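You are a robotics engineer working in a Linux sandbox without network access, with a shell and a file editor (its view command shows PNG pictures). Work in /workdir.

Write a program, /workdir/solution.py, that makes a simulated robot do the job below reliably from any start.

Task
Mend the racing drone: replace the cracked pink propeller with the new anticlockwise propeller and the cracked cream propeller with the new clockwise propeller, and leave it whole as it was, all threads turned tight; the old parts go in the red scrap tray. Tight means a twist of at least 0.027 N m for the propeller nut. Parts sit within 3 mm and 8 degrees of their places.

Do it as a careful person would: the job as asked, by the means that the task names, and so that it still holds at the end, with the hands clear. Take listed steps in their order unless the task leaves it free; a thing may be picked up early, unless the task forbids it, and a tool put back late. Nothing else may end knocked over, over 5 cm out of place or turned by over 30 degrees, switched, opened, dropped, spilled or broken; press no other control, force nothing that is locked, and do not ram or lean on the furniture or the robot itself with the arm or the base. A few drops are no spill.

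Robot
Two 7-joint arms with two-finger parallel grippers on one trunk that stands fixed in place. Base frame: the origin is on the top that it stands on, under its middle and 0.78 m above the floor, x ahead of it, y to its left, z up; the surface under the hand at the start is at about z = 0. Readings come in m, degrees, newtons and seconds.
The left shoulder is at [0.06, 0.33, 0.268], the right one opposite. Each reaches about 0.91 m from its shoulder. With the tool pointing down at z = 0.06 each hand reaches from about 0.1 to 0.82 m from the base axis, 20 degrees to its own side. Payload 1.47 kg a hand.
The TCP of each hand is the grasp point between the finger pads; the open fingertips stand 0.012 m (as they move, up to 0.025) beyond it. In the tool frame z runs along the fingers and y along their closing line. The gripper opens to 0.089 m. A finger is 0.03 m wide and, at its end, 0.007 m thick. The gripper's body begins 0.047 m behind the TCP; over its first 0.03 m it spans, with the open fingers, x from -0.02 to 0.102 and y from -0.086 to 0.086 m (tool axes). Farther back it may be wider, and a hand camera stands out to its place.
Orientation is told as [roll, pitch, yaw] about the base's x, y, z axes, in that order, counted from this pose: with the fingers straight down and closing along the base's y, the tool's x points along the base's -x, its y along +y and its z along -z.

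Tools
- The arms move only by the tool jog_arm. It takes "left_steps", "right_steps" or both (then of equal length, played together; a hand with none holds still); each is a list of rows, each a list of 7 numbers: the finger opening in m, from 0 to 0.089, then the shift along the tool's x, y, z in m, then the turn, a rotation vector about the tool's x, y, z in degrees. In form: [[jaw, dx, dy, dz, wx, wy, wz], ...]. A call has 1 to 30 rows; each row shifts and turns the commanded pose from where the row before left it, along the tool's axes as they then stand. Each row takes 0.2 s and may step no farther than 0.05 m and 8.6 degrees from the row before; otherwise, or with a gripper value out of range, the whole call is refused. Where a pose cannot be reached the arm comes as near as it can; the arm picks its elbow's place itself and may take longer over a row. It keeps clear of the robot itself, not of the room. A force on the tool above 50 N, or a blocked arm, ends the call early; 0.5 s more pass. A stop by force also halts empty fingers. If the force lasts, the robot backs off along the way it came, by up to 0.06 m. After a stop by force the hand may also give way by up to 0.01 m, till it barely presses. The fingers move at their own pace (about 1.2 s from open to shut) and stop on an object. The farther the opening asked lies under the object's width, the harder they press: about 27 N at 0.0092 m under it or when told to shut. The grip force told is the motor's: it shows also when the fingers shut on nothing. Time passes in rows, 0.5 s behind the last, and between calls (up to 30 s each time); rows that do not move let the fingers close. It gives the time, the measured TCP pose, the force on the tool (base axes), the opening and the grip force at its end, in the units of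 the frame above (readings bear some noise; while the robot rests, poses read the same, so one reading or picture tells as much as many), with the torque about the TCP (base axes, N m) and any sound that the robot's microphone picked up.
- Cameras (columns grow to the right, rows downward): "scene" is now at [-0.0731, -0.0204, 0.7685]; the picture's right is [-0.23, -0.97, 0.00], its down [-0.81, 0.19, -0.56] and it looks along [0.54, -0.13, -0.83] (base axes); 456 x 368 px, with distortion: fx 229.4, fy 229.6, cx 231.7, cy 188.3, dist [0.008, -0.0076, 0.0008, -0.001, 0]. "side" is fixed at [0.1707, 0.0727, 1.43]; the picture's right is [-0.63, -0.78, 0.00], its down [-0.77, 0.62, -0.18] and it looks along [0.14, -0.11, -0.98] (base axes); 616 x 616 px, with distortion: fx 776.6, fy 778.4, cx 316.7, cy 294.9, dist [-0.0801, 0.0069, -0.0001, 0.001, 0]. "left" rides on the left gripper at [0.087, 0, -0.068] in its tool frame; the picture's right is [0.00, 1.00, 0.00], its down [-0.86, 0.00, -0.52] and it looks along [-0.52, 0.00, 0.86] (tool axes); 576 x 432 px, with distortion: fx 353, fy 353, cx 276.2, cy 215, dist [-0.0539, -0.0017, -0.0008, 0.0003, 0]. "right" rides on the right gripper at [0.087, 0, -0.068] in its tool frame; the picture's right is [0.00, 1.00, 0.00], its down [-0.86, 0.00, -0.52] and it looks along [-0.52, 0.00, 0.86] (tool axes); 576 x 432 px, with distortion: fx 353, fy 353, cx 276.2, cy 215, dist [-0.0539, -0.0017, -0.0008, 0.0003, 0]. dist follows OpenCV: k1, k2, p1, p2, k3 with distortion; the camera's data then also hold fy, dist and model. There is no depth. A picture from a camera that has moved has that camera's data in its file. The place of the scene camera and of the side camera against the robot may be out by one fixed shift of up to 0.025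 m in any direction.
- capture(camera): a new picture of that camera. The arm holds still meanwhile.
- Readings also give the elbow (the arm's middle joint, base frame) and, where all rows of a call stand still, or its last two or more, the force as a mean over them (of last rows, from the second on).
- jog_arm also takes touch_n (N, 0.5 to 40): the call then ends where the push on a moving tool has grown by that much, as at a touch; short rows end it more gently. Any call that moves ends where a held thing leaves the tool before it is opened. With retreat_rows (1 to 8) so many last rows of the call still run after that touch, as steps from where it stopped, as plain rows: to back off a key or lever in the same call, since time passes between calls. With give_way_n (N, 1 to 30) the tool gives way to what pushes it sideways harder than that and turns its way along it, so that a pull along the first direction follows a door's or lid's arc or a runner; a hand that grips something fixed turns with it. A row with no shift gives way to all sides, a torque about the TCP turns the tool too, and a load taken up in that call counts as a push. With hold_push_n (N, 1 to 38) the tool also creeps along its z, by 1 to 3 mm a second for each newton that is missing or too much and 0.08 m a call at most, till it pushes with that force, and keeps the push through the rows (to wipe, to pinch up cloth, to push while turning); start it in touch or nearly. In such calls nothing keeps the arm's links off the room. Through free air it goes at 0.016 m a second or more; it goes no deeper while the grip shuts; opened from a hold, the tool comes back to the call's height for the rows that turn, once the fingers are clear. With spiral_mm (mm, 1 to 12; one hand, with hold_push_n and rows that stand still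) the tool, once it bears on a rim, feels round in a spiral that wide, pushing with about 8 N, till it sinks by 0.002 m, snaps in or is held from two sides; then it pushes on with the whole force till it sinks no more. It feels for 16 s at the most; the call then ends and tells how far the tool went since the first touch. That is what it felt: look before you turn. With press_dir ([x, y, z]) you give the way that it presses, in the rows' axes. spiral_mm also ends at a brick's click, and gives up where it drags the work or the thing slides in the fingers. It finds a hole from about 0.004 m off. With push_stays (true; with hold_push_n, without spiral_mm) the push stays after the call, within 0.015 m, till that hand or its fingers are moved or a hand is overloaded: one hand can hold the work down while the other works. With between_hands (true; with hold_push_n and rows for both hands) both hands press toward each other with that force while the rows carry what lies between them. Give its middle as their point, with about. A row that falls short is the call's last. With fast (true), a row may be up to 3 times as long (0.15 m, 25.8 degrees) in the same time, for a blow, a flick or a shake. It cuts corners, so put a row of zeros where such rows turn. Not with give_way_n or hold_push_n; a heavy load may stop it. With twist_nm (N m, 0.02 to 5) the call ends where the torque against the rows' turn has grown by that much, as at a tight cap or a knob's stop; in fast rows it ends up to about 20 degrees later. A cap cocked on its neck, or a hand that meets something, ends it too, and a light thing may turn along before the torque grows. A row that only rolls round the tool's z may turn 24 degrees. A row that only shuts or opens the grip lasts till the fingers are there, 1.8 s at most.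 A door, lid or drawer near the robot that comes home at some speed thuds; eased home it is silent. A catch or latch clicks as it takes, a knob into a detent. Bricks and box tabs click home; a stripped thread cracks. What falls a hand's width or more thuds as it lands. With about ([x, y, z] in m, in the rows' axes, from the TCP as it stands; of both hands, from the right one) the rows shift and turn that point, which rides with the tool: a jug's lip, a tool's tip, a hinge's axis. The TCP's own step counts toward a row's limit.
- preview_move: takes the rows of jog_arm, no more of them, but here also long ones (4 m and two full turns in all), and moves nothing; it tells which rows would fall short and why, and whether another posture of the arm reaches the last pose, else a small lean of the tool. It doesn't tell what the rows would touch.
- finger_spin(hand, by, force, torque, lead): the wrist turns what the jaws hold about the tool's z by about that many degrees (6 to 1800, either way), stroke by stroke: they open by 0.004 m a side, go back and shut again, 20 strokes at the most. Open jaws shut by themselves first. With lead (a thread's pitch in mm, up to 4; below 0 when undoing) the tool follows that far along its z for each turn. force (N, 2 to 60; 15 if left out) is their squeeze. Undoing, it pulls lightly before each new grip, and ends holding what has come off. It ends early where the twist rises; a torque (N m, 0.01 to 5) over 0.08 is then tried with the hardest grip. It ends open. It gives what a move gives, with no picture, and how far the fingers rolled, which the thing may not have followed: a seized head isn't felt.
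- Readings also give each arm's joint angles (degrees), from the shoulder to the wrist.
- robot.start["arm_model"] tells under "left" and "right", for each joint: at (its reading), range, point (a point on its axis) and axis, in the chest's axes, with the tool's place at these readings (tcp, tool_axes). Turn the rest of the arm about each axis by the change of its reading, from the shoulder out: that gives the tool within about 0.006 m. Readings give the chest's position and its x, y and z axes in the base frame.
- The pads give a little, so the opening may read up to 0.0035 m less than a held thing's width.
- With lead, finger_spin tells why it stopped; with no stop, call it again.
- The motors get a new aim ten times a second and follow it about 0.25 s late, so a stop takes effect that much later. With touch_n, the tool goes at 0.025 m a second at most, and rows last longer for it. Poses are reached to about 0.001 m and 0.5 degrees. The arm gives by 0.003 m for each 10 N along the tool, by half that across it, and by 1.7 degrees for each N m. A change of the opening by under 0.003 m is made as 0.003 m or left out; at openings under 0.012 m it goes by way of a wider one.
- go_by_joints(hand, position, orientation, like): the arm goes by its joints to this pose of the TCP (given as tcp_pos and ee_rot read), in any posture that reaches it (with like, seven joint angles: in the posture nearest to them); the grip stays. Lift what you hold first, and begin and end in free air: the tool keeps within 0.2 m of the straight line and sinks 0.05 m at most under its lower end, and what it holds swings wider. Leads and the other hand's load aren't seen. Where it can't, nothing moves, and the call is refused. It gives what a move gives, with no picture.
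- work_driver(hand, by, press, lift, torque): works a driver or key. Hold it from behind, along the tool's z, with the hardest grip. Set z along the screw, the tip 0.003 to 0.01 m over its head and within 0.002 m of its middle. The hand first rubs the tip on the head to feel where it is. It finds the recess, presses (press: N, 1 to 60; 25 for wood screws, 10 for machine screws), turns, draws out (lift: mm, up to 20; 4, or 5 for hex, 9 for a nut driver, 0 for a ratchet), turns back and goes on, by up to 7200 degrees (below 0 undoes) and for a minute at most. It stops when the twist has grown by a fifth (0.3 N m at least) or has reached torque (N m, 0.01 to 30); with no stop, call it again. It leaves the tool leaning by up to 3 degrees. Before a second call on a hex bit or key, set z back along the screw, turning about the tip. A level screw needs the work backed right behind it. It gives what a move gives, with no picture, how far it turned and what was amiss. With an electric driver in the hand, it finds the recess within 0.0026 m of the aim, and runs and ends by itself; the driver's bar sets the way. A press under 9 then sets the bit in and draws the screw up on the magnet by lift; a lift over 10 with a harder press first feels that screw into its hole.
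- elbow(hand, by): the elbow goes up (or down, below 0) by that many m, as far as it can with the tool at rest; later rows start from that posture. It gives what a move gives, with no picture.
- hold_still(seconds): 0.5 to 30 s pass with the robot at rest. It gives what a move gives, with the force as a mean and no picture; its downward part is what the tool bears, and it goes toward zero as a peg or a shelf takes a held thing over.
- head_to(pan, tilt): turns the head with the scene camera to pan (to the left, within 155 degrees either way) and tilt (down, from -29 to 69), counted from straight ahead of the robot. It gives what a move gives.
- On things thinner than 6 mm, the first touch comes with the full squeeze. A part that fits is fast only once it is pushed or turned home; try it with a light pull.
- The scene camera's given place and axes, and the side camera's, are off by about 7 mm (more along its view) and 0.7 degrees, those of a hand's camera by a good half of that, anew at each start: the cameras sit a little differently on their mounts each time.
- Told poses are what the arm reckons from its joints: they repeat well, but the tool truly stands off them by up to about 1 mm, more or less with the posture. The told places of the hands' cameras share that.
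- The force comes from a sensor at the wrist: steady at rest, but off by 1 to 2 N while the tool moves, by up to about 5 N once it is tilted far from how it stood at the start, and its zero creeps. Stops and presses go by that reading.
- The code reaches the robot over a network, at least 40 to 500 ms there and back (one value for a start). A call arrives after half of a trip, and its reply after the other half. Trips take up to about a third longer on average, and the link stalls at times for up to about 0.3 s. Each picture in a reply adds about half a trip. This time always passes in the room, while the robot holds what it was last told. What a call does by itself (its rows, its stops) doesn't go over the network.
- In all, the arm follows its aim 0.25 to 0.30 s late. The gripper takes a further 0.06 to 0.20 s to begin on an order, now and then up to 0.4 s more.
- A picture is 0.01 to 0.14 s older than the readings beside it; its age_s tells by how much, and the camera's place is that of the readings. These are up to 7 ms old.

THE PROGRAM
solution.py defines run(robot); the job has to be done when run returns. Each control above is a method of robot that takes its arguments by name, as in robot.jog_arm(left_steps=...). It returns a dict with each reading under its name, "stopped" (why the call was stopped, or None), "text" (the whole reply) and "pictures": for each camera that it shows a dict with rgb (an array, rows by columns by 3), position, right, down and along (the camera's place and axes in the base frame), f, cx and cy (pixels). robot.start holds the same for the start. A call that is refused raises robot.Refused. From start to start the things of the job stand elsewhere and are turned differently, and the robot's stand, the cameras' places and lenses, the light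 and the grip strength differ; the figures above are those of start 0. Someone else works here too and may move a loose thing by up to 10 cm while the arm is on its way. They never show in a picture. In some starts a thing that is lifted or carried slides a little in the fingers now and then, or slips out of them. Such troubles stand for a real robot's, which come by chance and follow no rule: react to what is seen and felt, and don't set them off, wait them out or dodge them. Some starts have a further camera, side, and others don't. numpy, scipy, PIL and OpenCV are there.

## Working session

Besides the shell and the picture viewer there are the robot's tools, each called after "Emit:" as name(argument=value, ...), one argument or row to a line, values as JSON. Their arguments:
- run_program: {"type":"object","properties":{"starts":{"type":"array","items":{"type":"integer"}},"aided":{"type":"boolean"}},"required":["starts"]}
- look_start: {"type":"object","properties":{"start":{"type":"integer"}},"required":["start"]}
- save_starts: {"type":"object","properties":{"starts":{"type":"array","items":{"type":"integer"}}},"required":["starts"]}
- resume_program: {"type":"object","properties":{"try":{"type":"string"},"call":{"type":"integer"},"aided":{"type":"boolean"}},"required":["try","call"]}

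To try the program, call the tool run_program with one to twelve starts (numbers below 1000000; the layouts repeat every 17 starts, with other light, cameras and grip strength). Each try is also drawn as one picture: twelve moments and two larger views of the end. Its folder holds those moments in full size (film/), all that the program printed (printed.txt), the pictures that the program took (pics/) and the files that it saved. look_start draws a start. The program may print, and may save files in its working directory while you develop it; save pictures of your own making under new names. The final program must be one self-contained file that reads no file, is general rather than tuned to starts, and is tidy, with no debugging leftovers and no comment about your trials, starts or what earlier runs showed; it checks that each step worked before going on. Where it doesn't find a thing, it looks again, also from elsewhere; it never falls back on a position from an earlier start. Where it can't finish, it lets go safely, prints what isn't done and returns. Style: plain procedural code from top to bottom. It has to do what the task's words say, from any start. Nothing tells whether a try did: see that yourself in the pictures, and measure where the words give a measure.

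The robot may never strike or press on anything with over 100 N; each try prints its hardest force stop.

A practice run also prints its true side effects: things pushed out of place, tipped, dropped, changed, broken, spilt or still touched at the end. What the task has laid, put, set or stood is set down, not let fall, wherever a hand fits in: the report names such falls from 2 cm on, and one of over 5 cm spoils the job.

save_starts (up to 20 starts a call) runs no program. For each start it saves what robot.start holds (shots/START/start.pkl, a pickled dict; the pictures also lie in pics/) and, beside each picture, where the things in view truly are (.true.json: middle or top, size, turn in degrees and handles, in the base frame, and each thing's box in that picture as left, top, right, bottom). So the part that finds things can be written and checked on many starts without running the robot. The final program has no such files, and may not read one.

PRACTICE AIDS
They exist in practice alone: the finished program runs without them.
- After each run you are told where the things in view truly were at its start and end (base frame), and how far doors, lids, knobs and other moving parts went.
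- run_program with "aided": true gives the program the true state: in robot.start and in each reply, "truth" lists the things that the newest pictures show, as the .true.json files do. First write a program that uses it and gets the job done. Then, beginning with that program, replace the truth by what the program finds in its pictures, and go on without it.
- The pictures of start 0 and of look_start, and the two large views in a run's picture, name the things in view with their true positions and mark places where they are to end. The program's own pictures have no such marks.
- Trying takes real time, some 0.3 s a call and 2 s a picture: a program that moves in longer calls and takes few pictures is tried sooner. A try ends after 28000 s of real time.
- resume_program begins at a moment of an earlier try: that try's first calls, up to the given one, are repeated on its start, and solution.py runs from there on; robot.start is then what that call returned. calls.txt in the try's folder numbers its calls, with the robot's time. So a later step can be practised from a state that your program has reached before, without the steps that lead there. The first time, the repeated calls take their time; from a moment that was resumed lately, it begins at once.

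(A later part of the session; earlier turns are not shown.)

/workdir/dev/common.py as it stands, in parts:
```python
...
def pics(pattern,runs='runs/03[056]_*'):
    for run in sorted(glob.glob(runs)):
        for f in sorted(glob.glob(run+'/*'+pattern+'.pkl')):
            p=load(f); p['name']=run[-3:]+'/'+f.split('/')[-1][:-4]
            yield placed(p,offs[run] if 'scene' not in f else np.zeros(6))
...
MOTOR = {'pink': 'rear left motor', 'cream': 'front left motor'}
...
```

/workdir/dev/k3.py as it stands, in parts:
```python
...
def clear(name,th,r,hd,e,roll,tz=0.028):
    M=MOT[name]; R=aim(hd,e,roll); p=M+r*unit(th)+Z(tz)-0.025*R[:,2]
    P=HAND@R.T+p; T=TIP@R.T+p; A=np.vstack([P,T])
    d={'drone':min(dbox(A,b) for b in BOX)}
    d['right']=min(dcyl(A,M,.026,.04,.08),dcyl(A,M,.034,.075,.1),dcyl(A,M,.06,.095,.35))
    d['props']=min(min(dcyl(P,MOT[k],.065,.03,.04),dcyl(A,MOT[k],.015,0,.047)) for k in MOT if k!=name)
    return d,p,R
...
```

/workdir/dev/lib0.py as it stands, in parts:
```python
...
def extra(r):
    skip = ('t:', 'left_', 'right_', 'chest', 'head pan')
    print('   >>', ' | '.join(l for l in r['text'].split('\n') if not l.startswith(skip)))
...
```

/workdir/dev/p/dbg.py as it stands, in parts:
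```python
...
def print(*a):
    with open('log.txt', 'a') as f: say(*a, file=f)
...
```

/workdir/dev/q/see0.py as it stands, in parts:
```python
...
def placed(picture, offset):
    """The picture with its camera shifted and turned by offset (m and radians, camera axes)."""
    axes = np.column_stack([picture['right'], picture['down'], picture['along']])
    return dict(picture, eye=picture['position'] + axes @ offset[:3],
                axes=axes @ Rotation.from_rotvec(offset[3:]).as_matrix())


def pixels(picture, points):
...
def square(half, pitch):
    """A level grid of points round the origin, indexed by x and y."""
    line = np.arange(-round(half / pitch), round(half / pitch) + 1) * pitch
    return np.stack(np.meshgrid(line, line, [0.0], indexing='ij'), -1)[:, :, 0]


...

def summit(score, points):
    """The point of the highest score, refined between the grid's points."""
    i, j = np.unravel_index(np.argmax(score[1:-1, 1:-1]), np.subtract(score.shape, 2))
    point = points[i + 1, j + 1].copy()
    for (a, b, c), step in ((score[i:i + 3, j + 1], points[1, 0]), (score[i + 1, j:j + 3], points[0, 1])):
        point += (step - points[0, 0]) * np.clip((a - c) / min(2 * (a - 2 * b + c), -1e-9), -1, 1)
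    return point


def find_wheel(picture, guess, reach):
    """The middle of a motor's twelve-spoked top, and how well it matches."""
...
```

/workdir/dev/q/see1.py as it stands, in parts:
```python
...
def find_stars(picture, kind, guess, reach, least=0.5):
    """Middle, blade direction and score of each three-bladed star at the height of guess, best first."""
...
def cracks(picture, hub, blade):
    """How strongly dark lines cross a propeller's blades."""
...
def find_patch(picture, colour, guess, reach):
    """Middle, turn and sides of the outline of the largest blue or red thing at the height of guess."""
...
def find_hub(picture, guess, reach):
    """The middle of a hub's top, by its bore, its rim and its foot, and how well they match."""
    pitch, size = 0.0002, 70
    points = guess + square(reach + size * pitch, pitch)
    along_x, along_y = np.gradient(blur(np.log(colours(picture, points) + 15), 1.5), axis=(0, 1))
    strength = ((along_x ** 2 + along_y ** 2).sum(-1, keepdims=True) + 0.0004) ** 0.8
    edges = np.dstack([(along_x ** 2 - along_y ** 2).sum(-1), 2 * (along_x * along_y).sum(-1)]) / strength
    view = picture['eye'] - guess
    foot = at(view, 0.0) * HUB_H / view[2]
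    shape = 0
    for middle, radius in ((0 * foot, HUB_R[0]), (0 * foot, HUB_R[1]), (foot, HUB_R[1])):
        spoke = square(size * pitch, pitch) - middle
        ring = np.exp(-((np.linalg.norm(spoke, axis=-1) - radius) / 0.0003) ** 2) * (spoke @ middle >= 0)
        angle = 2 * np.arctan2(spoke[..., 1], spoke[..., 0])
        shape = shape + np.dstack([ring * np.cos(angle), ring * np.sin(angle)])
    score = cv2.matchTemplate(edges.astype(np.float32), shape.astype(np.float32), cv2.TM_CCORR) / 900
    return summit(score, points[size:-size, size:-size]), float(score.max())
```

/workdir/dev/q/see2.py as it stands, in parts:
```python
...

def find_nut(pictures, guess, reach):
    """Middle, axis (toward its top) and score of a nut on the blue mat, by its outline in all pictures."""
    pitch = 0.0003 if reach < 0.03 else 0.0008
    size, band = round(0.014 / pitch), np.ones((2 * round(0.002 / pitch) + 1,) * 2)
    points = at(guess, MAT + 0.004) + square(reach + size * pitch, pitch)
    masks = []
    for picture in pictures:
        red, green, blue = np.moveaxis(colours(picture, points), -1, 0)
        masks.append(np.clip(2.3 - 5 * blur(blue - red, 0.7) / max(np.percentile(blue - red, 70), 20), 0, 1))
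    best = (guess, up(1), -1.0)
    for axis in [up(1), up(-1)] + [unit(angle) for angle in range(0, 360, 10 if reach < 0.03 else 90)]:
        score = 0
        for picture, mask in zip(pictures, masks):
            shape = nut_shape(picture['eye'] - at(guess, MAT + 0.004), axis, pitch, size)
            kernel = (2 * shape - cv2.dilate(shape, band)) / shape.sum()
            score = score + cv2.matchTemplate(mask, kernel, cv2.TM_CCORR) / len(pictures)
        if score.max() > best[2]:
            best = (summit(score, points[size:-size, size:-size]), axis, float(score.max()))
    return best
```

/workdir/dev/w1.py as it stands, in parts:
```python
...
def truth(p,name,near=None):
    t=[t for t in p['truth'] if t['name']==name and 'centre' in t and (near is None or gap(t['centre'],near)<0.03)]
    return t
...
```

```bash
mkdir -p /workdir/dev/r && cd /workdir && cat > dev/r/a_head.py <<'EOF'
"""Replaces the two cracked propellers of the racing drone.

The right hand does the work and its camera does the looking. While a nut is turned, the shut
fingers of the left hand stand between two blades as a post, so that the motor cannot spin.
Lengths are in metres, angles in degrees, places in the base frame.
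"""
import cv2
import numpy as np
from scipy.optimize import least_squares
from scipy.spatial.transform import Rotation

# The robot.
SHOULDER = {'left': np.array([0.06, 0.33, 0.268]), 'right': np.array([0.06, -0.33, 0.268])}
UPRIGHT = np.diag([-1.0, 1.0, -1.0])        # the tool's axes at orientation [0, 0, 0]
LENS = np.array([0.087, 0.0, -0.068])       # the hand camera, in the tool's axes
TIPS = 0.0241                               # the shut fingertips beyond the TCP

# Finger openings.
OPEN, PROP_SHUT, NUT_OPEN, NUT_SHUT = 0.089, 0.072, 0.016, 0.004

# Heights over the bench: the mat, a motor's spoked top, its shaft's end, the tray's rim, and the
# middle of a propeller that lies flat, hangs on its stand or sits on a motor.
MAT, WHEEL, SHAFT, RIM = 0.003, 0.0283, 0.0468, 0.025
FLAT, PEG, SEAT = 0.007, 0.024, 0.035

# The parts' shapes.
WHEELBASE, TRACK = 0.134, 0.178             # from motor to motor, along and across the drone
TRAY_SIDE = 0.16
BLADES = {'pink': (0, 117, 231), 'cream': (0, 120, 240)}
HUB_R, HUB_H = (0.003, 0.006), 0.0055       # radii of bore and rim, and the height that shows
NUT_PARTS = (((0.0053, -0.0032), (0.0053, -0.0026)),                    # flange and body, as
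             ((0.0045, -0.0026), (0.0045, 0.0009), (0.0034, 0.0035)))   # radius over height
PITCH = 0.0008

# Room round each motor, counted from the drone's nose-to-tail line: where the post stands, how
# the left hand points (heading, tilt, roll), its posture and where it comes from, and where a
# blade has to point for the propeller to clear the battery straps as it goes on or off.
ROOM = {
    'pink': dict(post=42, hand=(-115, 57, -72), like=[31, 50, 0, 80, 66, 66, -52],
                 wait=(0.0, 0.16, 0.10), blade=36),
    'cream': dict(post=147, hand=(-55, 55, -73), like=[78, 45, 2, 125, 30, -45, 65],
                  wait=(0.0, 0.10, 0.13), blade=245),
}

now = {}    # the robot, its last reply and what is known of the bench


class Setback(Exception):
    """A step has not worked; it may be begun again."""
EOF
cat > dev/r/b_motion.py <<'EOF'


# ---------------------------------------------------------------- geometry

def unit(angle):
    return np.array([np.cos(np.radians(angle)), np.sin(np.radians(angle)), 0.0])


def up(height):
    return np.array([0.0, 0.0, height])


def at(point, height):
    return np.array([point[0], point[1], height])


def direction(vector):
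    return float(np.degrees(np.arctan2(vector[1], vector[0])))


def wrap(angle, period=360.0):
    return (angle + period / 2) % period - period / 2


def gap(a, b):
    return float(np.hypot(a[0] - b[0], a[1] - b[1]))


def bearing(point, hand='right'):
    return direction(point - SHOULDER[hand])


def facing(heading, tilt=0.0, roll=0.0):
    """Tool axes: the camera lies toward heading, and the fingers lean that way by tilt."""
    return Rotation.from_euler('ZYZ', [heading + 180, tilt, -roll], degrees=True).as_matrix() @ UPRIGHT


def heading_of(axes):
    return direction(axes[:, 1]) + 90


# ---------------------------------------------------------------- moves

def order(control, **arguments):
    now['reply'] = getattr(now['robot'], control)(**arguments)
    now['snapped'] = now['snapped'] or 'heard: snap' in now['reply']['text']
    return now['reply']['stopped']


def reading(name, hand='right'):
    return np.array(now['reply'][hand + '_' + name])


def pose(hand='right'):
    axes = Rotation.from_euler('xyz', reading('ee_rot', hand), degrees=True).as_matrix() @ UPRIGHT
    return reading('tcp_pos', hand), axes


def here():
    return pose()[0]


def aim(hand='right'):
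    """The commanded pose, drawn toward the measured one so that no offset builds up."""
    (point, axes), (seen, seen_axes) = now[hand + ' aim'], pose(hand)
    turn = Rotation.from_matrix(axes.T @ seen_axes).as_rotvec()
    return point + 0.4 * (seen - point), axes @ Rotation.from_rotvec(0.4 * turn).as_matrix()


def row(jaw, shift=(0, 0, 0), turn=(0, 0, 0)):
    return [jaw, *shift, *turn]


def jog(rows, hand='right', **options):
    """Plays the rows and follows the commanded pose; tells whether something stopped them."""
    point, axes = aim(hand)
    for first in range(0, len(rows), 30):
        part = np.array(rows[first:first + 30], float)
        now[hand + ' jaw'] = part[-1, 0]
        stopped = order('jog_arm', **{hand + '_steps': part.tolist()}, **options)
        for step in part:
            point, axes = point + axes @ step[1:4], axes @ Rotation.from_rotvec(step[4:], degrees=True).as_matrix()
        astray = stopped or 'hold_push_n' in options or np.linalg.norm(point - pose(hand)[0]) > 0.008
        now[hand + ' aim'] = pose(hand) if astray else (point, axes)
        if stopped:
            return True
    return False


def grip(jaw):
    jog([row(jaw)])
    return float(reading('width'))


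def glide(point, axes=None, hand='right', step=0.04, jaw=None, **options):
    """Moves the TCP along a straight line; tells whether something stopped it."""
    origin, start = aim(hand)
    turn = Rotation.from_matrix(start.T @ (start if axes is None else axes)).as_rotvec(degrees=True)
    count = int(np.ceil(max(np.linalg.norm(point - origin) / step, np.linalg.norm(turn) / 8, 1)))
    rows = []
    for k in range(count):
        frame = start @ Rotation.from_rotvec(turn * k / count, degrees=True).as_matrix()
        rows.append(row(now[hand + ' jaw'] if jaw is None else jaw, frame.T @ (point - origin) / count, turn / count))
    return jog(rows, hand, **options)


def check_load():
    """Notes where the right hand has lost what it carried."""
    if now['load'] and (reading('width') < now['right jaw'] + 0.003
                        or 'left the tool' in (now['reply']['stopped'] or '')):
        load, now['load'] = now['load'], None
        now['loose ' + load] = at(here(), 0.0)
        raise Setback('the %s slipped out of the fingers' % load)


def touch(point, axes=None, force=1.5, step=0.001):
    """Moves the right hand gently, up to a touch; tells whether there was one."""
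    stopped = glide(point, axes, step=step, touch_n=force)
    check_load()
    return stopped


def move(point, axes=None, **options):
    """Moves the right hand through free air, and turns it the way round that its wrist allows."""
    if axes is not None:
        first, last = wrap(heading_of(pose()[1]) - bearing(here())), wrap(heading_of(axes) - bearing(point))
        if abs(last - first) > 150:
            half = (here() + point) / 2
            move(half, facing(bearing(half) + (first + last) / 2), **options)
    stopped = glide(point, axes, **options)
    check_load()
    if stopped:
        raise Setback('the right hand met something on its way')


def go_by_joints(hand, point, axes, like=None):
    """Goes into a posture, by default with the elbow straight up; tells whether there was a way."""
    if like is None:
        side = 1 if hand == 'right' else -1
        wrist = bearing(point - 0.24 * axes[:, 2], hand)
        like = [side * wrist, 15, 0, 110, 0, 70, -side * wrap(heading_of(axes) - wrist)]
    turn = Rotation.from_matrix(axes @ UPRIGHT).as_euler('xyz', degrees=True)
    try:
        stopped = order('go_by_joints', hand=hand, position=[float(v) for v in point],
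                        orientation=turn.tolist(), like=[float(v) for v in like])
    except now['robot'].Refused:
        return False
    now[hand + ' aim'] = pose(hand) if stopped else (point, axes)
    if stopped:
        raise Setback('the %s arm met something on its way' % hand)
    return True


def swing(point, axes):
    if not go_by_joints('right', point, axes):
        move(point, axes)


def push_felt():
    """The upward force on the right tool, at rest."""
    order('hold_still', seconds=0.5)
    return float(reading('ft_force')[2])


def feel_round(radius):
    """Presses lightly on what is held and spirals outward, so that it finds the shaft."""
    axes = pose()[1]
    path = [radius * min(1, 0.35 + s) * (s > 0) * unit(720 * s) for s in np.linspace(0, 1, 31)]
    jog([row(now['right jaw'], axes.T @ shift) for shift in np.diff(path, axis=0)],
        hold_push_n=2, press_dir=(axes.T @ up(-1)).tolist())
    check_load()
EOF
python - <<'EOF'
s0=open('/workdir/dev/q/see0.py').read(); s1=open('/workdir/dev/q/see1.py').read(); s2=open('/workdir/dev/q/see2.py').read()
s2=s2.replace('2.3 - 5','2.6 - 5').replace('def find_nut(pictures, guess, reach):','def find_nut(pictures, guess, reach, ruled_out=()):')
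s2=s2.replace("""    pitch = 0.0003 if reach < 0.03 else 0.0008
    size, band = round(0.014 / pitch), np.ones((2 * round(0.002 / pitch) + 1,) * 2)
    points = at(guess, MAT + 0.004) + square(reach + size * pitch, pitch)
""","""    pitch, band, turns = (0.0003, 15, 36) if reach < 0.03 else (0.0008, 11, 4)
    size, guess = round(0.015 / pitch), at(guess, FLAT)
    points = guess + square(reach + size * pitch, pitch)
""")
s2=s2.replace("""    best = (guess, up(1), -1.0)
    for axis in [up(1), up(-1)] + [unit(angle) for angle in range(0, 360, 10 if reach < 0.03 else 90)]:
        score = 0
""","""    points, best = points[size:-size, size:-size], (guess, up(1), -1.0)
    for axis in [up(1), up(-1)] + [unit(360 * k / turns) for k in range(turns)]:
        score = -sum(np.linalg.norm(points - place, axis=-1) < 0.012 for place in ruled_out)
""").replace("at(guess, MAT + 0.004), axis","guess, axis").replace("cv2.dilate(shape, band)","cv2.dilate(shape, np.ones((band, band)))").replace("summit(score, points[size:-size, size:-size])","summit(score, points)")
open('/workdir/dev/r/c_see.py','w').write(s0+s1+s2)
EOF
cat > dev/r/d_find.py <<'EOF'


# ---------------------------------------------------------------- finding things

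def look(camera='right'):
    picture = now['robot'].capture(camera=camera)['pictures'][camera]
    return placed(picture, now['mount'] if camera == 'right' else np.zeros(6))


def level(above):
    """A height counted from the end of the motors' shafts."""
    return now['shaft'] + above


def along_drone(aft, across, height=0.0):
    return aft * unit(now['aft']) + across * unit(now['aft'] + 90) + up(height)


def beside_drone(aft, across):
    """A place counted from midway between the two motors; across is positive toward the far side."""
    return (now['pink'] + now['cream']) / 2 + along_drone(aft, across)


def parking():
    """The free place on the mat where a nut waits."""
    return beside_drone(0.004, -0.065)


def withdraw():
    """Rises over the drone; that high, the arm stays in front of the shelf."""
    if here()[2] < level(0.07):
        move(at(here(), max(here()[2], level(0.045))), step=0.02)
        move(at([min(here()[0], now['pink'][0]), here()[1]], level(0.08)), step=0.02)


def overhead(point, height):
    """A picture from straight above the point."""
    withdraw()
    axes = facing(bearing(point), 31)
    swing(at(point, height) - axes @ LENS, axes)
    return look()


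def find_mat():
    for pan in (None, -15, 15, -40):
        if pan is not None:
            order('head_to', pan=pan, tilt=56)
        middle, _, sides = find_patch(look('scene'), 'blue', np.array([0.4, -0.1, MAT]), 0.55)
        if sides[0] > 0.2:
            return middle
    raise Setback('the repair mat is not to be seen')


def find_drone(around, cracked=False):
    """Finds the motors on the drone's left by the propellers: pink at the tail, cream at the nose."""
    for shift in ((-0.04, 0.02, 0), (-0.06, -0.06, 0), (-0.06, 0.10, 0), (-0.12, 0.02, 0), (0.02, 0.02, 0)):
        picture = overhead(around + shift, 0.34)
        stars = {kind: find_stars(picture, kind, at(around + shift, SEAT), 0.22) for kind in ROOM}
        for pair in ((pink, cream) for pink in stars['pink'] for cream in stars['cream']):
            (pink, _, _), (cream, _, _) = pair
            if abs(gap(pink, cream) - WHEELBASE) > 0.012:
                continue
            across = TRACK * unit(direction(pink - cream) + 90)
            for side in (1, -1):
                if not any(gap(hub + side * across, star[0]) < 0.015
                           for kind, hub in (('pink', pink), ('cream', cream)) for star in stars[kind]):
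                    continue
                if not cracked or side == 1 and all(cracks(picture, *star[:2]) > 0.032 for star in pair):
                    now['pink'], now['cream'] = (at(hub - (side < 0) * across, 0.0) for hub in (pink, cream))
                    now['aft'] = direction(pink - cream)
                    return
    raise Setback('the drone is not to be seen with its cracked propellers toward the right arm')


def calibrate():
    """Finds how the hand camera really sits, from one motor seen from all round."""
    grip(0.03)
    pictures = []
    for turn, shaft in ((135, (0.02, 0, 0.17)), (135, (0, 0, 0.05)), (45, (0, 0, 0.05)), (-45, (0, 0, 0.05)),
                        (-135, (0, 0, 0.05)), (-90, (0.05, 0.06, 0.08)), (-90, (0.05, -0.06, 0.08)),
                        (-90, (0.07, 0, 0.15))):
        axes = facing(bearing(now['cream']) + turn)
        swing(at(now['cream'], SHAFT) - axes @ shaft, axes)
        pictures.append(look())
        if find_wheel(pictures[-1], now['cream'], 0.025)[1] < 0.2:
            raise Setback('the motor is no longer where it was')

    def misses(unknown):
        motor = at(unknown[6:], WHEEL)
        views = [placed(picture, unknown[:6]) for picture in pictures]
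        errors = [(pixels(view, motor) - spot) * np.linalg.norm(motor - view['eye']) / view['f']
                  for view, spot in zip(views, spots)]
        return np.r_[np.ravel(errors) / 0.0004, unknown[:3] / 0.005, unknown[3:6] / 0.008]

    unknown = np.r_[np.zeros(6), now['cream'][:2]]
    for reach in (0.018, 0.003):
        views = [placed(picture, unknown[:6]) for picture in pictures]
        spots = [pixels(view, find_wheel(view, unknown[6:], reach)[0]) for view in views]
        unknown = least_squares(misses, unknown, loss='soft_l1', x_scale=0.001).x
    if np.sum(np.abs(misses(unknown)[:-6]) > 3) > 2:
        raise Setback('the views of the motor do not agree')
    now['mount'], now['cream'] = unknown[:6], at(unknown[6:], 0.0)


def see_motor(kind, picture, reach=0.015):
    """Updates the motor's place; tells whether it is in the picture."""
    place, score = find_wheel(picture, now[kind], reach)
    if score > 0.26:
        now[kind] = at(place, 0.0)
    return score > 0.26


def see_blade(kind, picture):
    """Where a blade on the motor points; None if it carries no propeller."""
    stars = find_stars(picture, kind, at(now[kind], SEAT), 0.008)
    return stars[0][1] if stars else None


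def work_heading(kind):
    """The middle of the wrist's strokes, in which the hand camera keeps off the drone."""
    return bearing(now[kind]) - 95


def visit(kind):
    """Hovers over the motor, updates its place and tells where a blade points."""
    for turn in (0, 30, -30, 0):
        axes, expected = facing(work_heading(kind) + turn), now[kind]
        if gap(here(), expected) > 0.02:
            withdraw()
            swing(at(expected, level(0.08)), axes)
            glide(at(expected, level(0.043)), axes, jaw=0.03, step=0.005, touch_n=3)
        else:
            move(at(expected, level(0.043)), axes, jaw=0.03, step=0.01)
        picture = look()
        if not see_motor(kind, picture):
            find_drone(beside_drone(0.03, TRACK / 2))
        elif gap(now[kind], expected) < 0.01:
            return see_blade(kind, picture)
    raise Setback('the %s motor is not to be seen' % kind)


def find_tray():
    for place in ((0.0, -0.22), (0.04, -0.36), (-0.06, -0.10), (0.0, 0.42)):
        guess = at(beside_drone(*place), RIM)
        middle, _, sides = find_patch(overhead(guess, 0.34), 'red', guess, 0.3)
        if sides[0] > 0.07:
            now['tray'] = middle
            return
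    raise Setback('the red scrap tray is not to be seen')


def in_tray(point):
    return gap(point, now['tray']) < 0.055


def find_loose(kind, places, wanted):
    """A propeller off the other motors, at a wanted place: its middle, a blade and the eye that saw it."""
    motors = [now[other] + along_drone(0, across) for other in ROOM for across in (0, TRACK)
              if other != kind or across]
    for place in places:
        picture = overhead(at([min(place[0], now['pink'][0]), place[1]], 0.0), 0.36)
        for hub, blade, _ in find_stars(picture, kind, at(picture['eye'], PEG), 0.22):
            if wanted(hub) and all(gap(hub, motor) > 0.03 for motor in motors):
                return hub, blade, picture['eye']
    raise Setback('the loose %s propeller is not to be seen' % kind)


def round_about(place):
    return [place + along_drone(*shift) for shift in ((0, 0), (-0.04, 0.10), (-0.04, -0.10), (0.04, 0.20), (0, -0.20))]


def see_nut():
    """Middle and axis of the loose nut; searches the mat if it is not where it was left."""
    guess, ruled_out = now['loose nut'], []
    for shift in ((0, 0), (0.04, -0.04), (-0.04, 0.03), (0.04, 0.05), (-0.03, -0.05), (0, 0.10), (0, 0)):
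        withdraw()
        swing(at(guess, level(0.08)), facing(bearing(guess) + 45))
        pictures = []
        for turn in (45, -45, -135):
            axes = facing(bearing(guess) + turn)
            glide(at(guess, level(0.03)) - 0.01 * axes[:, 0], axes, jaw=0.03, step=0.01,
                  **({} if pictures else {'touch_n': 3}))
            pictures.append(look())
        middle, axis, score = find_nut(pictures, guess, 0.012)
        if score > 0.6:
            now['loose nut'] = at(middle, 0.0)
            return middle, axis
        place = now['loose nut'] + along_drone(*shift)
        guess = find_nut([overhead(place, 0.24)], place, 0.15, ruled_out)[0]
        ruled_out.append(guess)
    raise Setback('the nut is not to be seen')
EOF
cat > dev/r/e_task.py <<'EOF'


# ---------------------------------------------------------------- the left hand as a post

def stow_left():
    point, axes = np.array([0.2, 0.55, 0.25]), facing(-30)
    if not go_by_joints('left', point, axes):
        glide(pose('left')[0] + (0, 0.12, 0.03), hand='left')
        if not go_by_joints('left', point, axes):
            raise Setback('the left arm finds no way aside')


def block(kind):
    """Stands the left fingers between two blades."""
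    room = ROOM[kind]
    axes = facing(now['aft'] + room['hand'][0], *room['hand'][1:])
    point = at(now[kind] + 0.056 * unit(now['aft'] + room['post']), level(-0.018)) - 0.025 * axes[:, 2]
    for shift in ((0, 0, 0), (-0.02, 0.08, -0.02), (-0.04, -0.02, -0.02), (-0.04, 0.03, -0.02), (0, 0.12, -0.01)):
        wait = point + along_drone(*np.add(room['wait'], shift))
        if go_by_joints('left', wait, axes, room['like']):
            now['way back'] = [point - 0.02 * axes[:, 2] + up(0.04), wait]
            if (glide(now['way back'][0], axes, 'left', jaw=0.0)
                    or glide(point, axes, 'left', step=0.005, touch_n=4)
                    or np.linalg.norm(pose('left')[0] - point) > 0.005):
                break
            return
    raise Setback('the left hand does not get between the blades')


def unblock():
    if now['way back']:
        for point in now['way back']:
            glide(point, hand='left', step=0.02)
        now['way back'] = []
        stow_left()


def turn_rotor(kind, wanted):
    """Turns the motor by its nut or shaft till a blade points as wanted; tells whether it has a nut."""
    blade = visit(kind)
    if blade is None:
        raise Setback('the %s motor carries no propeller' % kind)
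    error = wrap(wanted - blade, 120)
    move(at(now[kind], level(0.04)), facing(work_heading(kind) - error / 2), jaw=0.024)
    if touch(at(now[kind], level(0.0187)), force=4, step=0.004) and here()[2] > level(0.021):
        raise Setback('the fingers do not get down to the %s nut' % kind)
    width = grip(0.001)
    jog(twist(0.001, -error, 8, 0))
    grip(0.024)
    blade = visit(kind)
    if width < 0.004 or blade is None or abs(wrap(wanted - blade, 120)) > 25:
        raise Setback('the %s propeller does not turn with its motor' % kind)
    return width > 0.007


# ---------------------------------------------------------------- nuts

def twist(jaw, angle, pace, pitch=PITCH):
    """Rows that turn clockwise by angle and follow the thread."""
    count = max(1, int(np.ceil(abs(angle) / pace)))
    return [row(jaw, (0, 0, pitch * angle / 360 / count), (0, 0, angle / count))] * count


def regrip(jaw, point, heading):
    """Rows that let go of the nut, turn back and take it again."""
    origin, axes = aim()
    turn = wrap(heading_of(pose()[1]) - heading)
    count = int(abs(turn) // 24.001) + 1
    return ([row(NUT_OPEN), row(NUT_OPEN, axes.T @ (point - origin))]
            + [row(NUT_OPEN, turn=(0, 0, np.clip(turn / count, -24, 24)))] * count
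            + [row(NUT_OPEN, turn=(0, 0, 0.1)), row(jaw)])


def check_nut():
    if not 0.007 < reading('width') < 0.0105:
        raise Setback('there is no nut between the fingers')


def feel_top(kind):
    """The height of what stands highest on the motor, by a touch with the shut fingers."""
    move(at(now[kind], level(0.034)), jaw=0.0)
    grip(0.0)
    felt = touch(at(now[kind], level(0.019)))
    height = here()[2] - TIPS
    move(at(now[kind], level(0.034)))
    if not felt:
        raise Setback('the %s shaft is not to be felt' % kind)
    return height


def put_nut_down(point, axes):
    """Lowers the nut till it touches the mat, the TCP then being near point, and lets go."""
    move(at(point, level(0.038)), axes, step=0.02)
    move(point + up(0.008), axes, step=0.015)
    touch(point - up(0.004), axes)
    now['load'], now['loose nut'] = None, parking()
    grip(0.024)
    move(at(here(), level(0.03)), step=0.015)


def park_nut():
    move(at(here(), level(0.038)), step=0.004)
    put_nut_down(at(parking(), MAT + 0.027), facing(bearing(parking()) - 65))


def remove_nut(kind):
    visit(kind)
    if kind not in now['felt']:
        now['shaft'] = feel_top(kind)
        now['felt'].append(kind)
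    if not turn_rotor(kind, now['aft'] + ROOM[kind]['post'] + 60):
        return
    block(kind)
    for stroke in range(32):
        grasp = at(now[kind], level(0.0187 + min(0.0002 * stroke, 0.001)))
        jaw, pace = (0.0, 8) if stroke < 2 or stroke > 20 else (NUT_SHUT, 24)
        if stroke == 0:
            move(grasp, step=0.005)
        jog(regrip(jaw, grasp, work_heading(kind) - 60) + twist(jaw, -120, pace))
        check_nut()
        if stroke >= 18:
            rest = push_felt()
            glide(here() + up(0.0025), step=0.001)
            if rest - push_felt() < 1.0:
                now['load'] = 'nut'
                park_nut()
                unblock()
                return
            glide(grasp, step=0.001)
    raise Setback('the %s nut does not come off' % kind)


def pick_nut(middle, axes, aside=0.0):
    """Takes the nut off the mat, that far aside from the middle of the fingers."""
    point = at(middle, MAT + 0.0255) + aside * axes[:, 0]
    move(at(point, level(0.03)), axes, jaw=0.02)
    touch(point + up(0.006), axes, step=0.005) or touch(point, axes)
    if here()[2] > point[2] + 0.003:
        raise Setback('the fingers do not get down to the loose nut')
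    grip(NUT_SHUT)
    check_nut()
    now['load'], height = 'nut', here()[2]
    move(at(here(), level(0.038)), step=0.01)
    return height


def fetch_nut():
    """Picks up the nut upright, after righting it if need be; tells its foot's depth under the TCP."""
    tipped = False
    for _ in range(7):
        middle, axis = see_nut()
        for kind in ROOM:
            if gap(middle, now[kind]) < 0.08:
                turn_rotor(kind, direction(middle - now[kind]) + 60)
                withdraw()
                swing(at(middle, level(0.08)), facing(bearing(middle) - 65))
        free = bearing(middle) - 65
        if axis[2] > 0.5:
            return pick_nut(middle, facing(free)) - MAT
        # Held at the fingers' corner and tipped by 60 degrees, it falls over by a quarter turn.
        top = free if axis[2] < -0.5 else direction(axis)
        if tipped and abs(wrap(top - now['aft'] - 90)) > 135:
            top += 180
        backward = abs(wrap(top - free)) > 97
        held = np.array([-0.0115, 0, pick_nut(middle, facing(top + 180 * backward), 0.0115) - FLAT])
        axes = facing(bearing(parking()) - 162) if backward else facing(now['aft'] + 90, 60)
        move(at(parking(), level(0.038)), facing(heading_of(axes)), step=0.02)
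        put_nut_down(at(parking(), FLAT + 0.001) - axes @ held, axes)
        move(at(parking(), level(0.05)), facing(heading_of(axes)))
        tipped = axis[2] < -0.5
    raise Setback('the nut does not stand upright')


def start_nut(kind):
    """Sets the nut on the shaft and gives it a first turn."""
    foot = fetch_nut()
    axes = facing(work_heading(kind) + 60)
    move(at(now[kind], level(0.038)), axes, step=0.02)
    if not see_motor(kind, look()):
        raise Setback('the %s motor is no longer where it was' % kind)
    block(kind)
    for shift in (0.0, 0.0, 0.003, -0.003):
        place = now[kind] + shift * axes[:, 0]
        move(at(place, level(foot + 0.005)), axes, step=0.004)
        touch(at(place, level(foot - 0.009)), axes)
        if here()[2] > level(foot - 0.0025):
            feel_round(0.0018)
        if level(foot - 0.007) < here()[2] < level(foot - 0.0025):
            now['load'] = None
            jog(twist(NUT_SHUT, 120, 24))
            return
    raise Setback('the nut does not go on the %s shaft' % kind)


def fit_nut(kind):
    if turn_rotor(kind, now['aft'] + ROOM[kind]['post'] + 60):
        free_strokes = 0
        block(kind)
        move(at(now[kind], level(0.0205)), step=0.005)
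    else:
        free_strokes = 14
        start_nut(kind)
    resisted = 0
    for stroke in range(30):
        grasp = at(now[kind], level(max(0.0187, 0.0205 - 0.0003 * stroke)))
        if stroke < free_strokes:
            jog(regrip(NUT_SHUT, grasp, work_heading(kind) + 60) + twist(NUT_SHUT, 120, 24))
        else:
            jog(regrip(0.0, grasp, work_heading(kind) + 60))
            resisted = resisted + 1 if jog(twist(0.0, 120, 4), twist_nm=0.035) else 0
        check_nut()
        if resisted == 2:
            break
    grip(0.024)
    move(at(now[kind], level(0.043)), step=0.01)
    unblock()
    if resisted < 2:
        raise Setback('the %s nut does not get tight' % kind)
    if visit(kind) is None or feel_top(kind) > level(0.0015):
        raise Setback('the %s nut is not down on its propeller' % kind)


# ---------------------------------------------------------------- propellers

def prop_grip(hub, blade, tilt=0.0, deep=0.007):
    """The pose in which one finger meets the tip of this blade, and the other the two other blades."""
    axes = facing(blade + 90, tilt)
    return hub + 0.025 * unit(blade) - deep * axes[:, 2], axes


def take_prop(point, axes):
    move(point + up(0.025), axes, jaw=OPEN)
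    touch(point, axes, force=2, step=0.002)
    if here()[2] > point[2] + 0.005 or not 0.076 < grip(PROP_SHUT) < 0.085:
        raise Setback('the fingers do not get hold of the propeller')
    now['load'] = 'propeller'


def put_prop_down(place, axes):
    move(at(place, level(0.023)), axes, step=0.025)
    move(at(place, level(-0.008)), axes, step=0.01)
    touch(at(place, MAT + 0.012), axes)
    now['load'], now['loose propeller'] = None, at(place, 0.0)
    grip(OPEN)
    move(at(place, level(0.08)))


def reaching(hub, blade):
    """The grip of a propeller with the least lean that the arm can reach, and that lean."""
    for tilt in range(0, 41, 2):
        point, axes = prop_grip(hub, blade, tilt)
        if np.linalg.norm(point + up(0.03) - 0.24 * axes[:, 2] - SHOULDER['right']) < 0.722:
            return point, axes, tilt
    raise Setback('the propeller is out of reach')


def pick_prop(kind, hub, blade, eye):
    """Picks up a propeller that was seen from eye; tells the lean of the hand."""
    heading, middle = bearing(hub), beside_drone(0, TRACK / 2)
    if gap(hub, middle) < 0.2:
        heading += np.clip(wrap(direction(hub - middle) - heading) + (0, 90, -90)[now['attempt'] % 3], -100, 100)
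    blade = heading - 90 + wrap(blade - heading + 90, 120)
    point, axes, _ = reaching(hub, blade)
    swing(point + up(0.10) - 0.03 * unit(bearing(hub)), axes)
    glide(point + up(0.045), axes, jaw=OPEN, step=0.005, touch_n=3)
    picture = look()
    stars = find_stars(picture, kind, hub, 0.03)
    if not stars:
        raise Setback('the %s propeller is no longer where it was' % kind)
    # Its height is where the two lines of sight cross.
    sights = np.column_stack([hub - eye, picture['eye'] - stars[0][0]])
    height = (eye + sights[:, 0] * np.linalg.lstsq(sights, picture['eye'] - eye, rcond=None)[0][0])[2]
    height = PEG if abs(height - PEG) < 0.009 and now['loose propeller'] is None else max(FLAT, height - 0.003)
    hub = picture['eye'] - sights[:, 1] * (picture['eye'][2] - height) / sights[2, 1]
    top, score = find_hub(picture, hub + up(0.0025), 0.007)
    point, axes, tilt = reaching(at(top, height) if score > 0.13 else hub, blade + wrap(stars[0][1] - blade, 120))
    take_prop(at(point, max(point[2], MAT + 0.0135)), axes)
    move(here() + up(0.025), step=0.003)
    withdraw()
    return tilt


def pull_prop(kind, blade):
    """Pulls the propeller off its shaft."""
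    wanted = now['aft'] + ROOM[kind]['blade']
    if abs(wrap(blade - wanted, 120)) > 35:
        turn_rotor(kind, wanted)
    point, axes = prop_grip(at(now[kind], level(-0.012)), wanted, deep=0.01)
    move(at(parking(), level(0.06)))
    swing(at(parking(), level(0.06)), axes)
    move(at(point, level(0.045)), axes, jaw=OPEN)
    picture = look()
    blade = see_blade(kind, picture) if see_motor(kind, picture) else None
    if blade is None:
        raise Setback('the %s propeller is no longer where it was' % kind)
    seat = at(now[kind], level(-0.012))
    take_prop(*prop_grip(seat, wanted + wrap(blade - wanted, 120), deep=0.01))
    move(*prop_grip(seat, wanted, deep=0.01), step=0.002)
    move(at(here(), level(0.023)), step=0.002)
    move(here() + along_drone(-0.03, -0.07), step=0.02)


def scrap_prop(kind):
    find_tray()
    blade = visit(kind)
    if blade is not None:
        pull_prop(kind, blade)
    else:
        last = parking() if now['loose propeller'] is None else now['loose propeller']
        hub, blade, eye = find_loose(kind, round_about(last), lambda hub: gap(hub, last) < 0.25)
        if in_tray(hub):
            return
        pick_prop(kind, hub, blade, eye)
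        move(at(parking(), level(0.08)), facing(0), step=0.025)
    for _ in range(4):
        move(at(now['tray'], level(0.023)), facing(0), step=0.025)
        middle, turn, sides = find_patch(look(), 'red', now['tray'], 0.2)
        centred, now['tray'] = gap(middle, now['tray']) < 0.012, middle
        if centred and abs(sides - TRAY_SIDE).max() < 0.015:
            break
    else:
        raise Setback('the red scrap tray is no longer where it was')
    put_prop_down(now['tray'], facing(wrap(turn, 90)))
    if not any(in_tray(star[0]) for star in find_stars(look(), kind, at(now['tray'], FLAT + 0.005), 0.05, 0.55)):
        raise Setback('the cracked %s propeller is not in the tray' % kind)


def thread_prop(kind, tilt):
    """Brings the held propeller over the shaft and lowers it on."""
    point, axes = prop_grip(at(now[kind], level(0.014)), now['aft'] + ROOM[kind]['blade'], tilt)
    side = beside_drone(-0.01, -0.08)
    move(at(side, level(0.08)), axes, step=0.025)
    move(at(side, point[2]), axes, step=0.02)
    move(point + along_drone(0, -0.025), axes, step=0.02)
    see_motor(kind, look(), 0.006)
    hub = axes @ (0, -0.0243, 0.0073)       # from the TCP
    move(point, axes, step=0.01)
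    for _ in range(5):
        top, score = find_hub(look(), here() + hub + up(0.0025), 0.008)
        if score > 0.13:
            hub = at(top - here(), hub[2])
        move(at(here(), level(0.012) - hub[2]), axes, step=0.003)
        move(at(now[kind], level(0.012)) - hub, axes, step=0.003)
        touch(at(now[kind], level(-0.012)) - hub, axes)
        if here()[2] + hub[2] > level(-0.004):
            landed = here()[2]
            feel_round(0.002)
            if here()[2] > landed - 0.004:
                hub[2] = level(0.004) - here()[2]       # it rests on the shaft's end
                continue
        touch(here() - up(0.012), axes, force=3)
        now['load'], now['loose propeller'] = None, now[kind]
        grip(OPEN)
        move(here() + up(0.03), step=0.01)
        return
    raise Setback('the new %s propeller does not go on its shaft' % kind)


def fit_prop(kind):
    if visit(kind) is None:
        now['snapped'] = False
        places = [beside_drone(*place) for place in ((0.07, 0.43), (0.0, 0.52), (0.04, 0.30), (-0.08, 0.40))]
        if now['loose propeller'] is not None:
            places = round_about(now['loose propeller']) + places
        found = find_loose(kind, places, lambda hub: gap(hub, now['tray']) > TRAY_SIDE / 2)
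        thread_prop(kind, pick_prop(kind, *found))
        if visit(kind) is None:
            raise Setback('the new %s propeller is not on its motor' % kind)
    for force in (14, 22, 30):
        move(at(now[kind], level(0.035)), jaw=0.0105)
        grip(0.0105)
        touch(at(now[kind], level(0.008)), force=force)
        grip(0.03)
        visit(kind)
        if now['snapped']:
            break
    for turn in (40, 0):
        turn_rotor(kind, now['aft'] + ROOM[kind]['post'] + 60 + turn)


# ---------------------------------------------------------------- the job

def survey(_):
    grip(0.0)
    find_drone(find_mat(), cracked=True)
    calibrate()


def let_go():
    """Sets down what is held and takes both hands out of the drone."""
    try:
        if now['load'] == 'nut':
            park_nut()
        elif now['load']:
            withdraw()
            move(at(beside_drone(0.03, -0.125), level(0.08)), facing(-60), step=0.025)
            put_prop_down(beside_drone(0.03, -0.125), facing(-60))
    except Setback:
        now['load'] = None
    grip(OPEN if now['right jaw'] > 0.05 else 0.024)
    glide(at(here(), max(here()[2], level(0.045))), step=0.01)
    unblock()


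def run(robot):
    now.clear()
    now.update({'robot': robot, 'reply': robot.start, 'mount': np.zeros(6), 'shaft': SHAFT, 'felt': [],
                'load': None, 'snapped': False, 'way back': []})
    for hand in SHOULDER:
        now[hand + ' aim'], now[hand + ' jaw'] = pose(hand), min(OPEN, float(reading('width', hand)))
    steps = [('finding the drone', survey, None)]
    for kind in ROOM:
        steps += [('taking off the %s nut' % kind, remove_nut, kind),
                  ('scrapping the cracked %s propeller' % kind, scrap_prop, kind),
                  ('fitting the new %s propeller' % kind, fit_prop, kind),
                  ('tightening the %s nut' % kind, fit_nut, kind)]
    try:
        stow_left()
        while steps:
            name, step, kind = steps[0]
            now['loose propeller'] = None
            for now['attempt'] in range(5):
                try:
                    step(kind)
                    break
                except Setback as setback:
                    print('While %s: %s.' % (name, setback))
                    let_go()
            else:
                raise Setback('five attempts have failed')
            steps.pop(0)
        withdraw()
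        move(at(parking(), level(0.12)))
        print('Both propellers are replaced and their nuts are tight.')
    except (Setback, robot.Refused) as trouble:
        print('Stopped: %s. Not done: %s.' % (trouble, '; '.join(step[0] for step in steps) or 'moving clear'))
EOF
```

```text
(no output)
```

```bash
cd /workdir && python - <<'EOF'
import re
def sub(f,a,b):
    s=open(f).read(); assert s.count(a)==1,(a,s.count(a)); open(f,'w').write(s.replace(a,b))
D='dev/r/d_find.py'; E='dev/r/e_task.py'
sub(D,"0.025)[1] < 0.2:","0.025)[1] < 0.24:")
sub(D,"""            glide(at(guess, level(0.03)) - 0.01 * axes[:, 0], axes, jaw=0.03, step=0.01,
                  **({} if pictures else {'touch_n': 3}))
            pictures.append(look())
        middle, axis, score = find_nut(pictures, guess, 0.012)
        if score > 0.6:
            now['loose nut'] = at(middle, 0.0)
            return middle, axis
""","""            if glide(at(guess, level(0.03)) - 0.01 * axes[:, 0], axes, jaw=0.03, step=0.005, touch_n=4):
                break
            pictures.append(look())
        else:
            middle, axis, score = find_nut(pictures, guess, 0.012)
            if score > 0.6:
                now['loose nut'] = at(middle, 0.0)
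                return middle, axis
""")
sub(E,"if here()[2] > landed - 0.004:","if here()[2] > max(landed - 0.004, level(-0.004) - hub[2]):")
sub(E,"""    visit(kind)
    if kind not in now['felt']:
        now['shaft'] = feel_top(kind)
        now['felt'].append(kind)
""","""    if now['attempt'] == 0:
        now['loose nut'] = parking()
        visit(kind)
        now['shaft'] = feel_top(kind)
""")
sub(E," 'felt': [],\n                'load'","\n                'load'")
sub(E,"""        free = bearing(middle) - 65
""","""        free, tipping = bearing(middle) - 65, bearing(parking()) + 85
""")
sub(E,"abs(wrap(top - now['aft'] - 90)) > 135","abs(wrap(top - tipping)) > 135")
sub(E,"else facing(now['aft'] + 90, 60)","else facing(tipping, 60)")
sub(E,"""            jog(twist(NUT_SHUT, 120, 24))
            return
""","""            jog(twist(NUT_SHUT, 120, 24))
            now[kind] = at(here(), 0.0)
            see_motor(kind, look(), 0.004)
            return
""")
sub(E,"""        grip(0.03)
        visit(kind)
        if now['snapped']:
            break
    for turn in (40, 0):
        turn_rotor(kind, now['aft'] + ROOM[kind]['post'] + 60 + turn)
""","""        grip(0.03)
        blade = visit(kind)
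        if now['snapped']:
            break
    turn_rotor(kind, (blade or 0.0) + 50)       # only a propeller that is home follows its motor
""")
sub(E,"except Setback as setback:","except (Setback, robot.Refused) as setback:")
EOF
cat > dev/r/z_dbg.py <<'EOF'


import pickle, sys, traceback
say = print
def print(*a):
    with open('log.txt', 'a') as f: say(*a, file=f)
def fmt(v):
    if isinstance(v, np.ndarray): return str(np.round(v, 4).tolist())
    if isinstance(v, (tuple, list)): return '(' + ', '.join(fmt(x) for x in v) + ')'
    if isinstance(v, (float, np.floating)): return '%.4g' % v
    if isinstance(v, dict): return 'pic'
    return str(v)
def state():
    r = now['reply']
    return 't%.0f c%d %s h%.0f w%.4f F%s T%.2f' % (r['t'], now.get('calls', 0), r['right_tcp_pos'], wrap(heading_of(pose()[1])), r['right_width'], r['right_ft_force'], r['right_torque'][2])
_order = order
def order(control, **arguments):
    s = _order(control, **arguments); r = now['reply']
    now['calls'] = now.get('calls', 0) + 1
    heard = [l for l in r['text'].split('\n') if 'heard' in l]
    if s and 'changed by' not in s or heard:
        print('    !!', state(), control, (s or '')[:90], heard)
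    return s
def look(camera='right'):
    r = now['robot'].capture(camera=camera); now['calls'] = now.get('calls', 0) + 1
    pic = dict(r['pictures'][camera]); pic['truth'] = r.get('truth'); now['truth'] = r.get('truth') or []
    now['shots'] = now.get('shots', 0) + 1
    f = sys._getframe(1)
    while f.f_code.co_name in ('overhead', 'wrapped', '<listcomp>'): f = f.f_back
    pic['mount'] = now['mount']; pic['reading'] = {k: v for k, v in now['reply'].items() if k not in ('pictures', 'truth', 'arm_model')}
    pic['now'] = {k: v for k, v in now.items() if k not in ('robot', 'reply', 'truth')}
    pickle.dump(pic, open('%03d_%s.pkl' % (now['shots'], f.f_code.co_name), 'wb'))
    return placed(pic, now['mount'] if camera == 'right' else np.zeros(6))
def near(point, words, rad=0.03):
    return ['%s %s y%s t%s' % (t['name'][:14], t['centre'], t.get('yaw'), t.get('tilt')) for t in now.get('truth', []) if 'centre' in t and any(w in t['name'] for w in words) and gap(t['centre'], point) < rad]
def traced(name, extra=None, enter=False):
    fn = globals()[name]
    def wrapped(*a, **k):
        if enter: print('==', name, fmt(a), state())
        r = fn(*a, **k)
        if not enter: print('  ', name, fmt(r) if r is not None else '', extra(a, r) if extra else state())
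        return r
    globals()[name] = wrapped
for _n in ('survey', 'remove_nut', 'scrap_prop', 'fit_prop', 'fit_nut', 'let_go'): traced(_n, enter=True)
for _n in ('touch', 'feel_round', 'feel_top', 'turn_rotor', 'take_prop', 'pick_nut', 'park_nut', 'block'): traced(_n)
traced('calibrate', lambda a, r: fmt(now['mount']))
traced('find_drone', lambda a, r: fmt((now['pink'], now['cream'], now['aft'])))
traced('find_tray', lambda a, r: fmt(now['tray']))
traced('find_loose', lambda a, r: near(r[0], ['propeller']))
traced('find_hub', lambda a, r: 'guess %s %s' % (fmt(a[1]), near(r[0], ['wise', 'cracked'], 0.02)))
traced('find_nut', lambda a, r: '#%d %s' % (now['shots'], near(r[0], ['propeller nut'], 0.03)))
traced('see_motor', lambda a, r: '#%d %s %s' % (now['shots'], fmt(now[a[0]][:2]), near(now[a[0]], ['motor', 'prop'], 0.02)))
_run = run
def run(robot):
    try:
        if 'TEST' in globals(): return TEST(robot)
        _run(robot)
        overhead(beside_drone(-0.03, -0.06), 0.4)
        print('END', state()); print('\n'.join(near(parking(), ['prop'], 0.4)))
    except Exception as e:
        print(traceback.format_exc()); say('FAILED', repr(e))
EOF
cat > dev/build.sh <<'EOF'
#!/bin/bash
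cd /workdir; cat dev/r/[a-e]_*.py > dev/final.py; cat dev/final.py "$@" > solution.py; python -c "import ast;ast.parse(open('/workdir/solution.py').read())" && wc -l dev/final.py
EOF
chmod +x dev/build.sh; dev/build.sh dev/r/z_dbg.py; python -m pyflakes dev/final.py 2>&1 | head
cat > dev/x8.py <<'EOF'
exec(open('dev/common.py').read())
for pat,kind in [(a+'_'+k,k) for a in ('nuton','newover') for k in ('pink','cream')]:
    o=[]
    for p in pics(pat):
        t=truth(p,MOTOR[kind])
        if t: c=np.array(t[0]['centre']); w,s=find_wheel(p,c+[.001,-.001,0],0.004); o.append((round(s,2),round(gap(w,c)*1e3,1)))
    print(pat,o)
EOF
python dev/x8.py
```

```text
1037 dev/final.py
python3.13: No module named pyflakes
nuton_pink [(0.3, 1.2), (0.31, 1.2), (0.24, 0.7), (0.31, 1.2), (0.35, 1.5), (0.34, 0.8), (0.27, 1.0), (0.2, 0.6), (0.23, 1.7)]
nuton_cream [(0.25, 0.9), (0.19, 0.9), (0.15, 1.9), (0.33, 1.5), (0.32, 0.8), (0.19, 1.4), (0.29, 1.3), (0.18, 0.0)]
newover_pink [(0.33, 1.3), (0.36, 0.4), (0.34, 1.0), (0.52, 0.9), (0.45, 1.0), (0.46, 1.0), (0.47, 1.2), (0.49, 1.3), (0.56, 0.8), (0.52, 1.0), (0.47, 1.1), (0.47, 0.6), (0.52, 1.0), (0.55, 1.0), (0.5, 0.8), (0.47, 1.4)]
newover_cream [(0.33, 0.8), (0.36, 0.8), (0.34, 0.7), (0.56, 0.1), (0.56, 0.9), (0.56, 1.1), (0.54, 0.4), (0.56, 1.7), (0.55, 0.1), (0.55, 1.4), (0.51, 1.2), (0.52, 1.1), (0.52, 1.1), (0.55, 1.6)]
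```

```bash
cd /workdir && cat > dev/sub.py <<'EOF'
D='/workdir/dev/r/d_find.py'; E='/workdir/dev/r/e_task.py'; A='/workdir/dev/r/a_head.py'; B='/workdir/dev/r/b_motion.py'; C='/workdir/dev/r/c_see.py'; Z='/workdir/dev/r/z_dbg.py'
def sub(f,a,b):
    s=open(f).read(); assert s.count(a)==1,(a,s.count(a)); open(f,'w').write(s.replace(a,b))
EOF
python - <<'EOF'
exec(open('dev/sub.py').read())
sub(D,"def see_motor(kind, picture, reach=0.015):","def see_motor(kind, picture, reach=0.015, least=0.26):")
sub(D,"""    if score > 0.26:
        now[kind] = at(place, 0.0)
    return score > 0.26""","""    if score > least:
        now[kind] = at(place, 0.0)
    return score > least""")
sub(E,"see_motor(kind, look(), 0.004)","see_motor(kind, look(), 0.004, 0.18)")
sub(E,"""    move(at(side, point[2]), axes, step=0.02)
    move(point + along_drone(0, -0.025), axes, step=0.02)
    see_motor(kind, look(), 0.006)
    hub = axes @ (0, -0.0243, 0.0073)       # from the TCP
    move(point, axes, step=0.01)
    for _ in range(5):
        top, score = find_hub(look(), here() + hub + up(0.0025), 0.008)
""","""    move(at(side, point[2]), axes, step=0.005, touch_n=4)
    move(point + along_drone(0, -0.025), axes, step=0.005, touch_n=4)
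    move(point, axes, step=0.005, touch_n=4)
    hub = axes @ (0, -0.0243, 0.0073)       # from the TCP
    for _ in range(5):
        picture = look()
        if not see_motor(kind, picture):
            raise Setback('the %s motor is no longer where it was' % kind)
        top, score = find_hub(picture, here() + hub + up(0.0025), 0.008)
""")
EOF
dev/build.sh dev/r/z_dbg.py
```

```text
1039 dev/final.py
```

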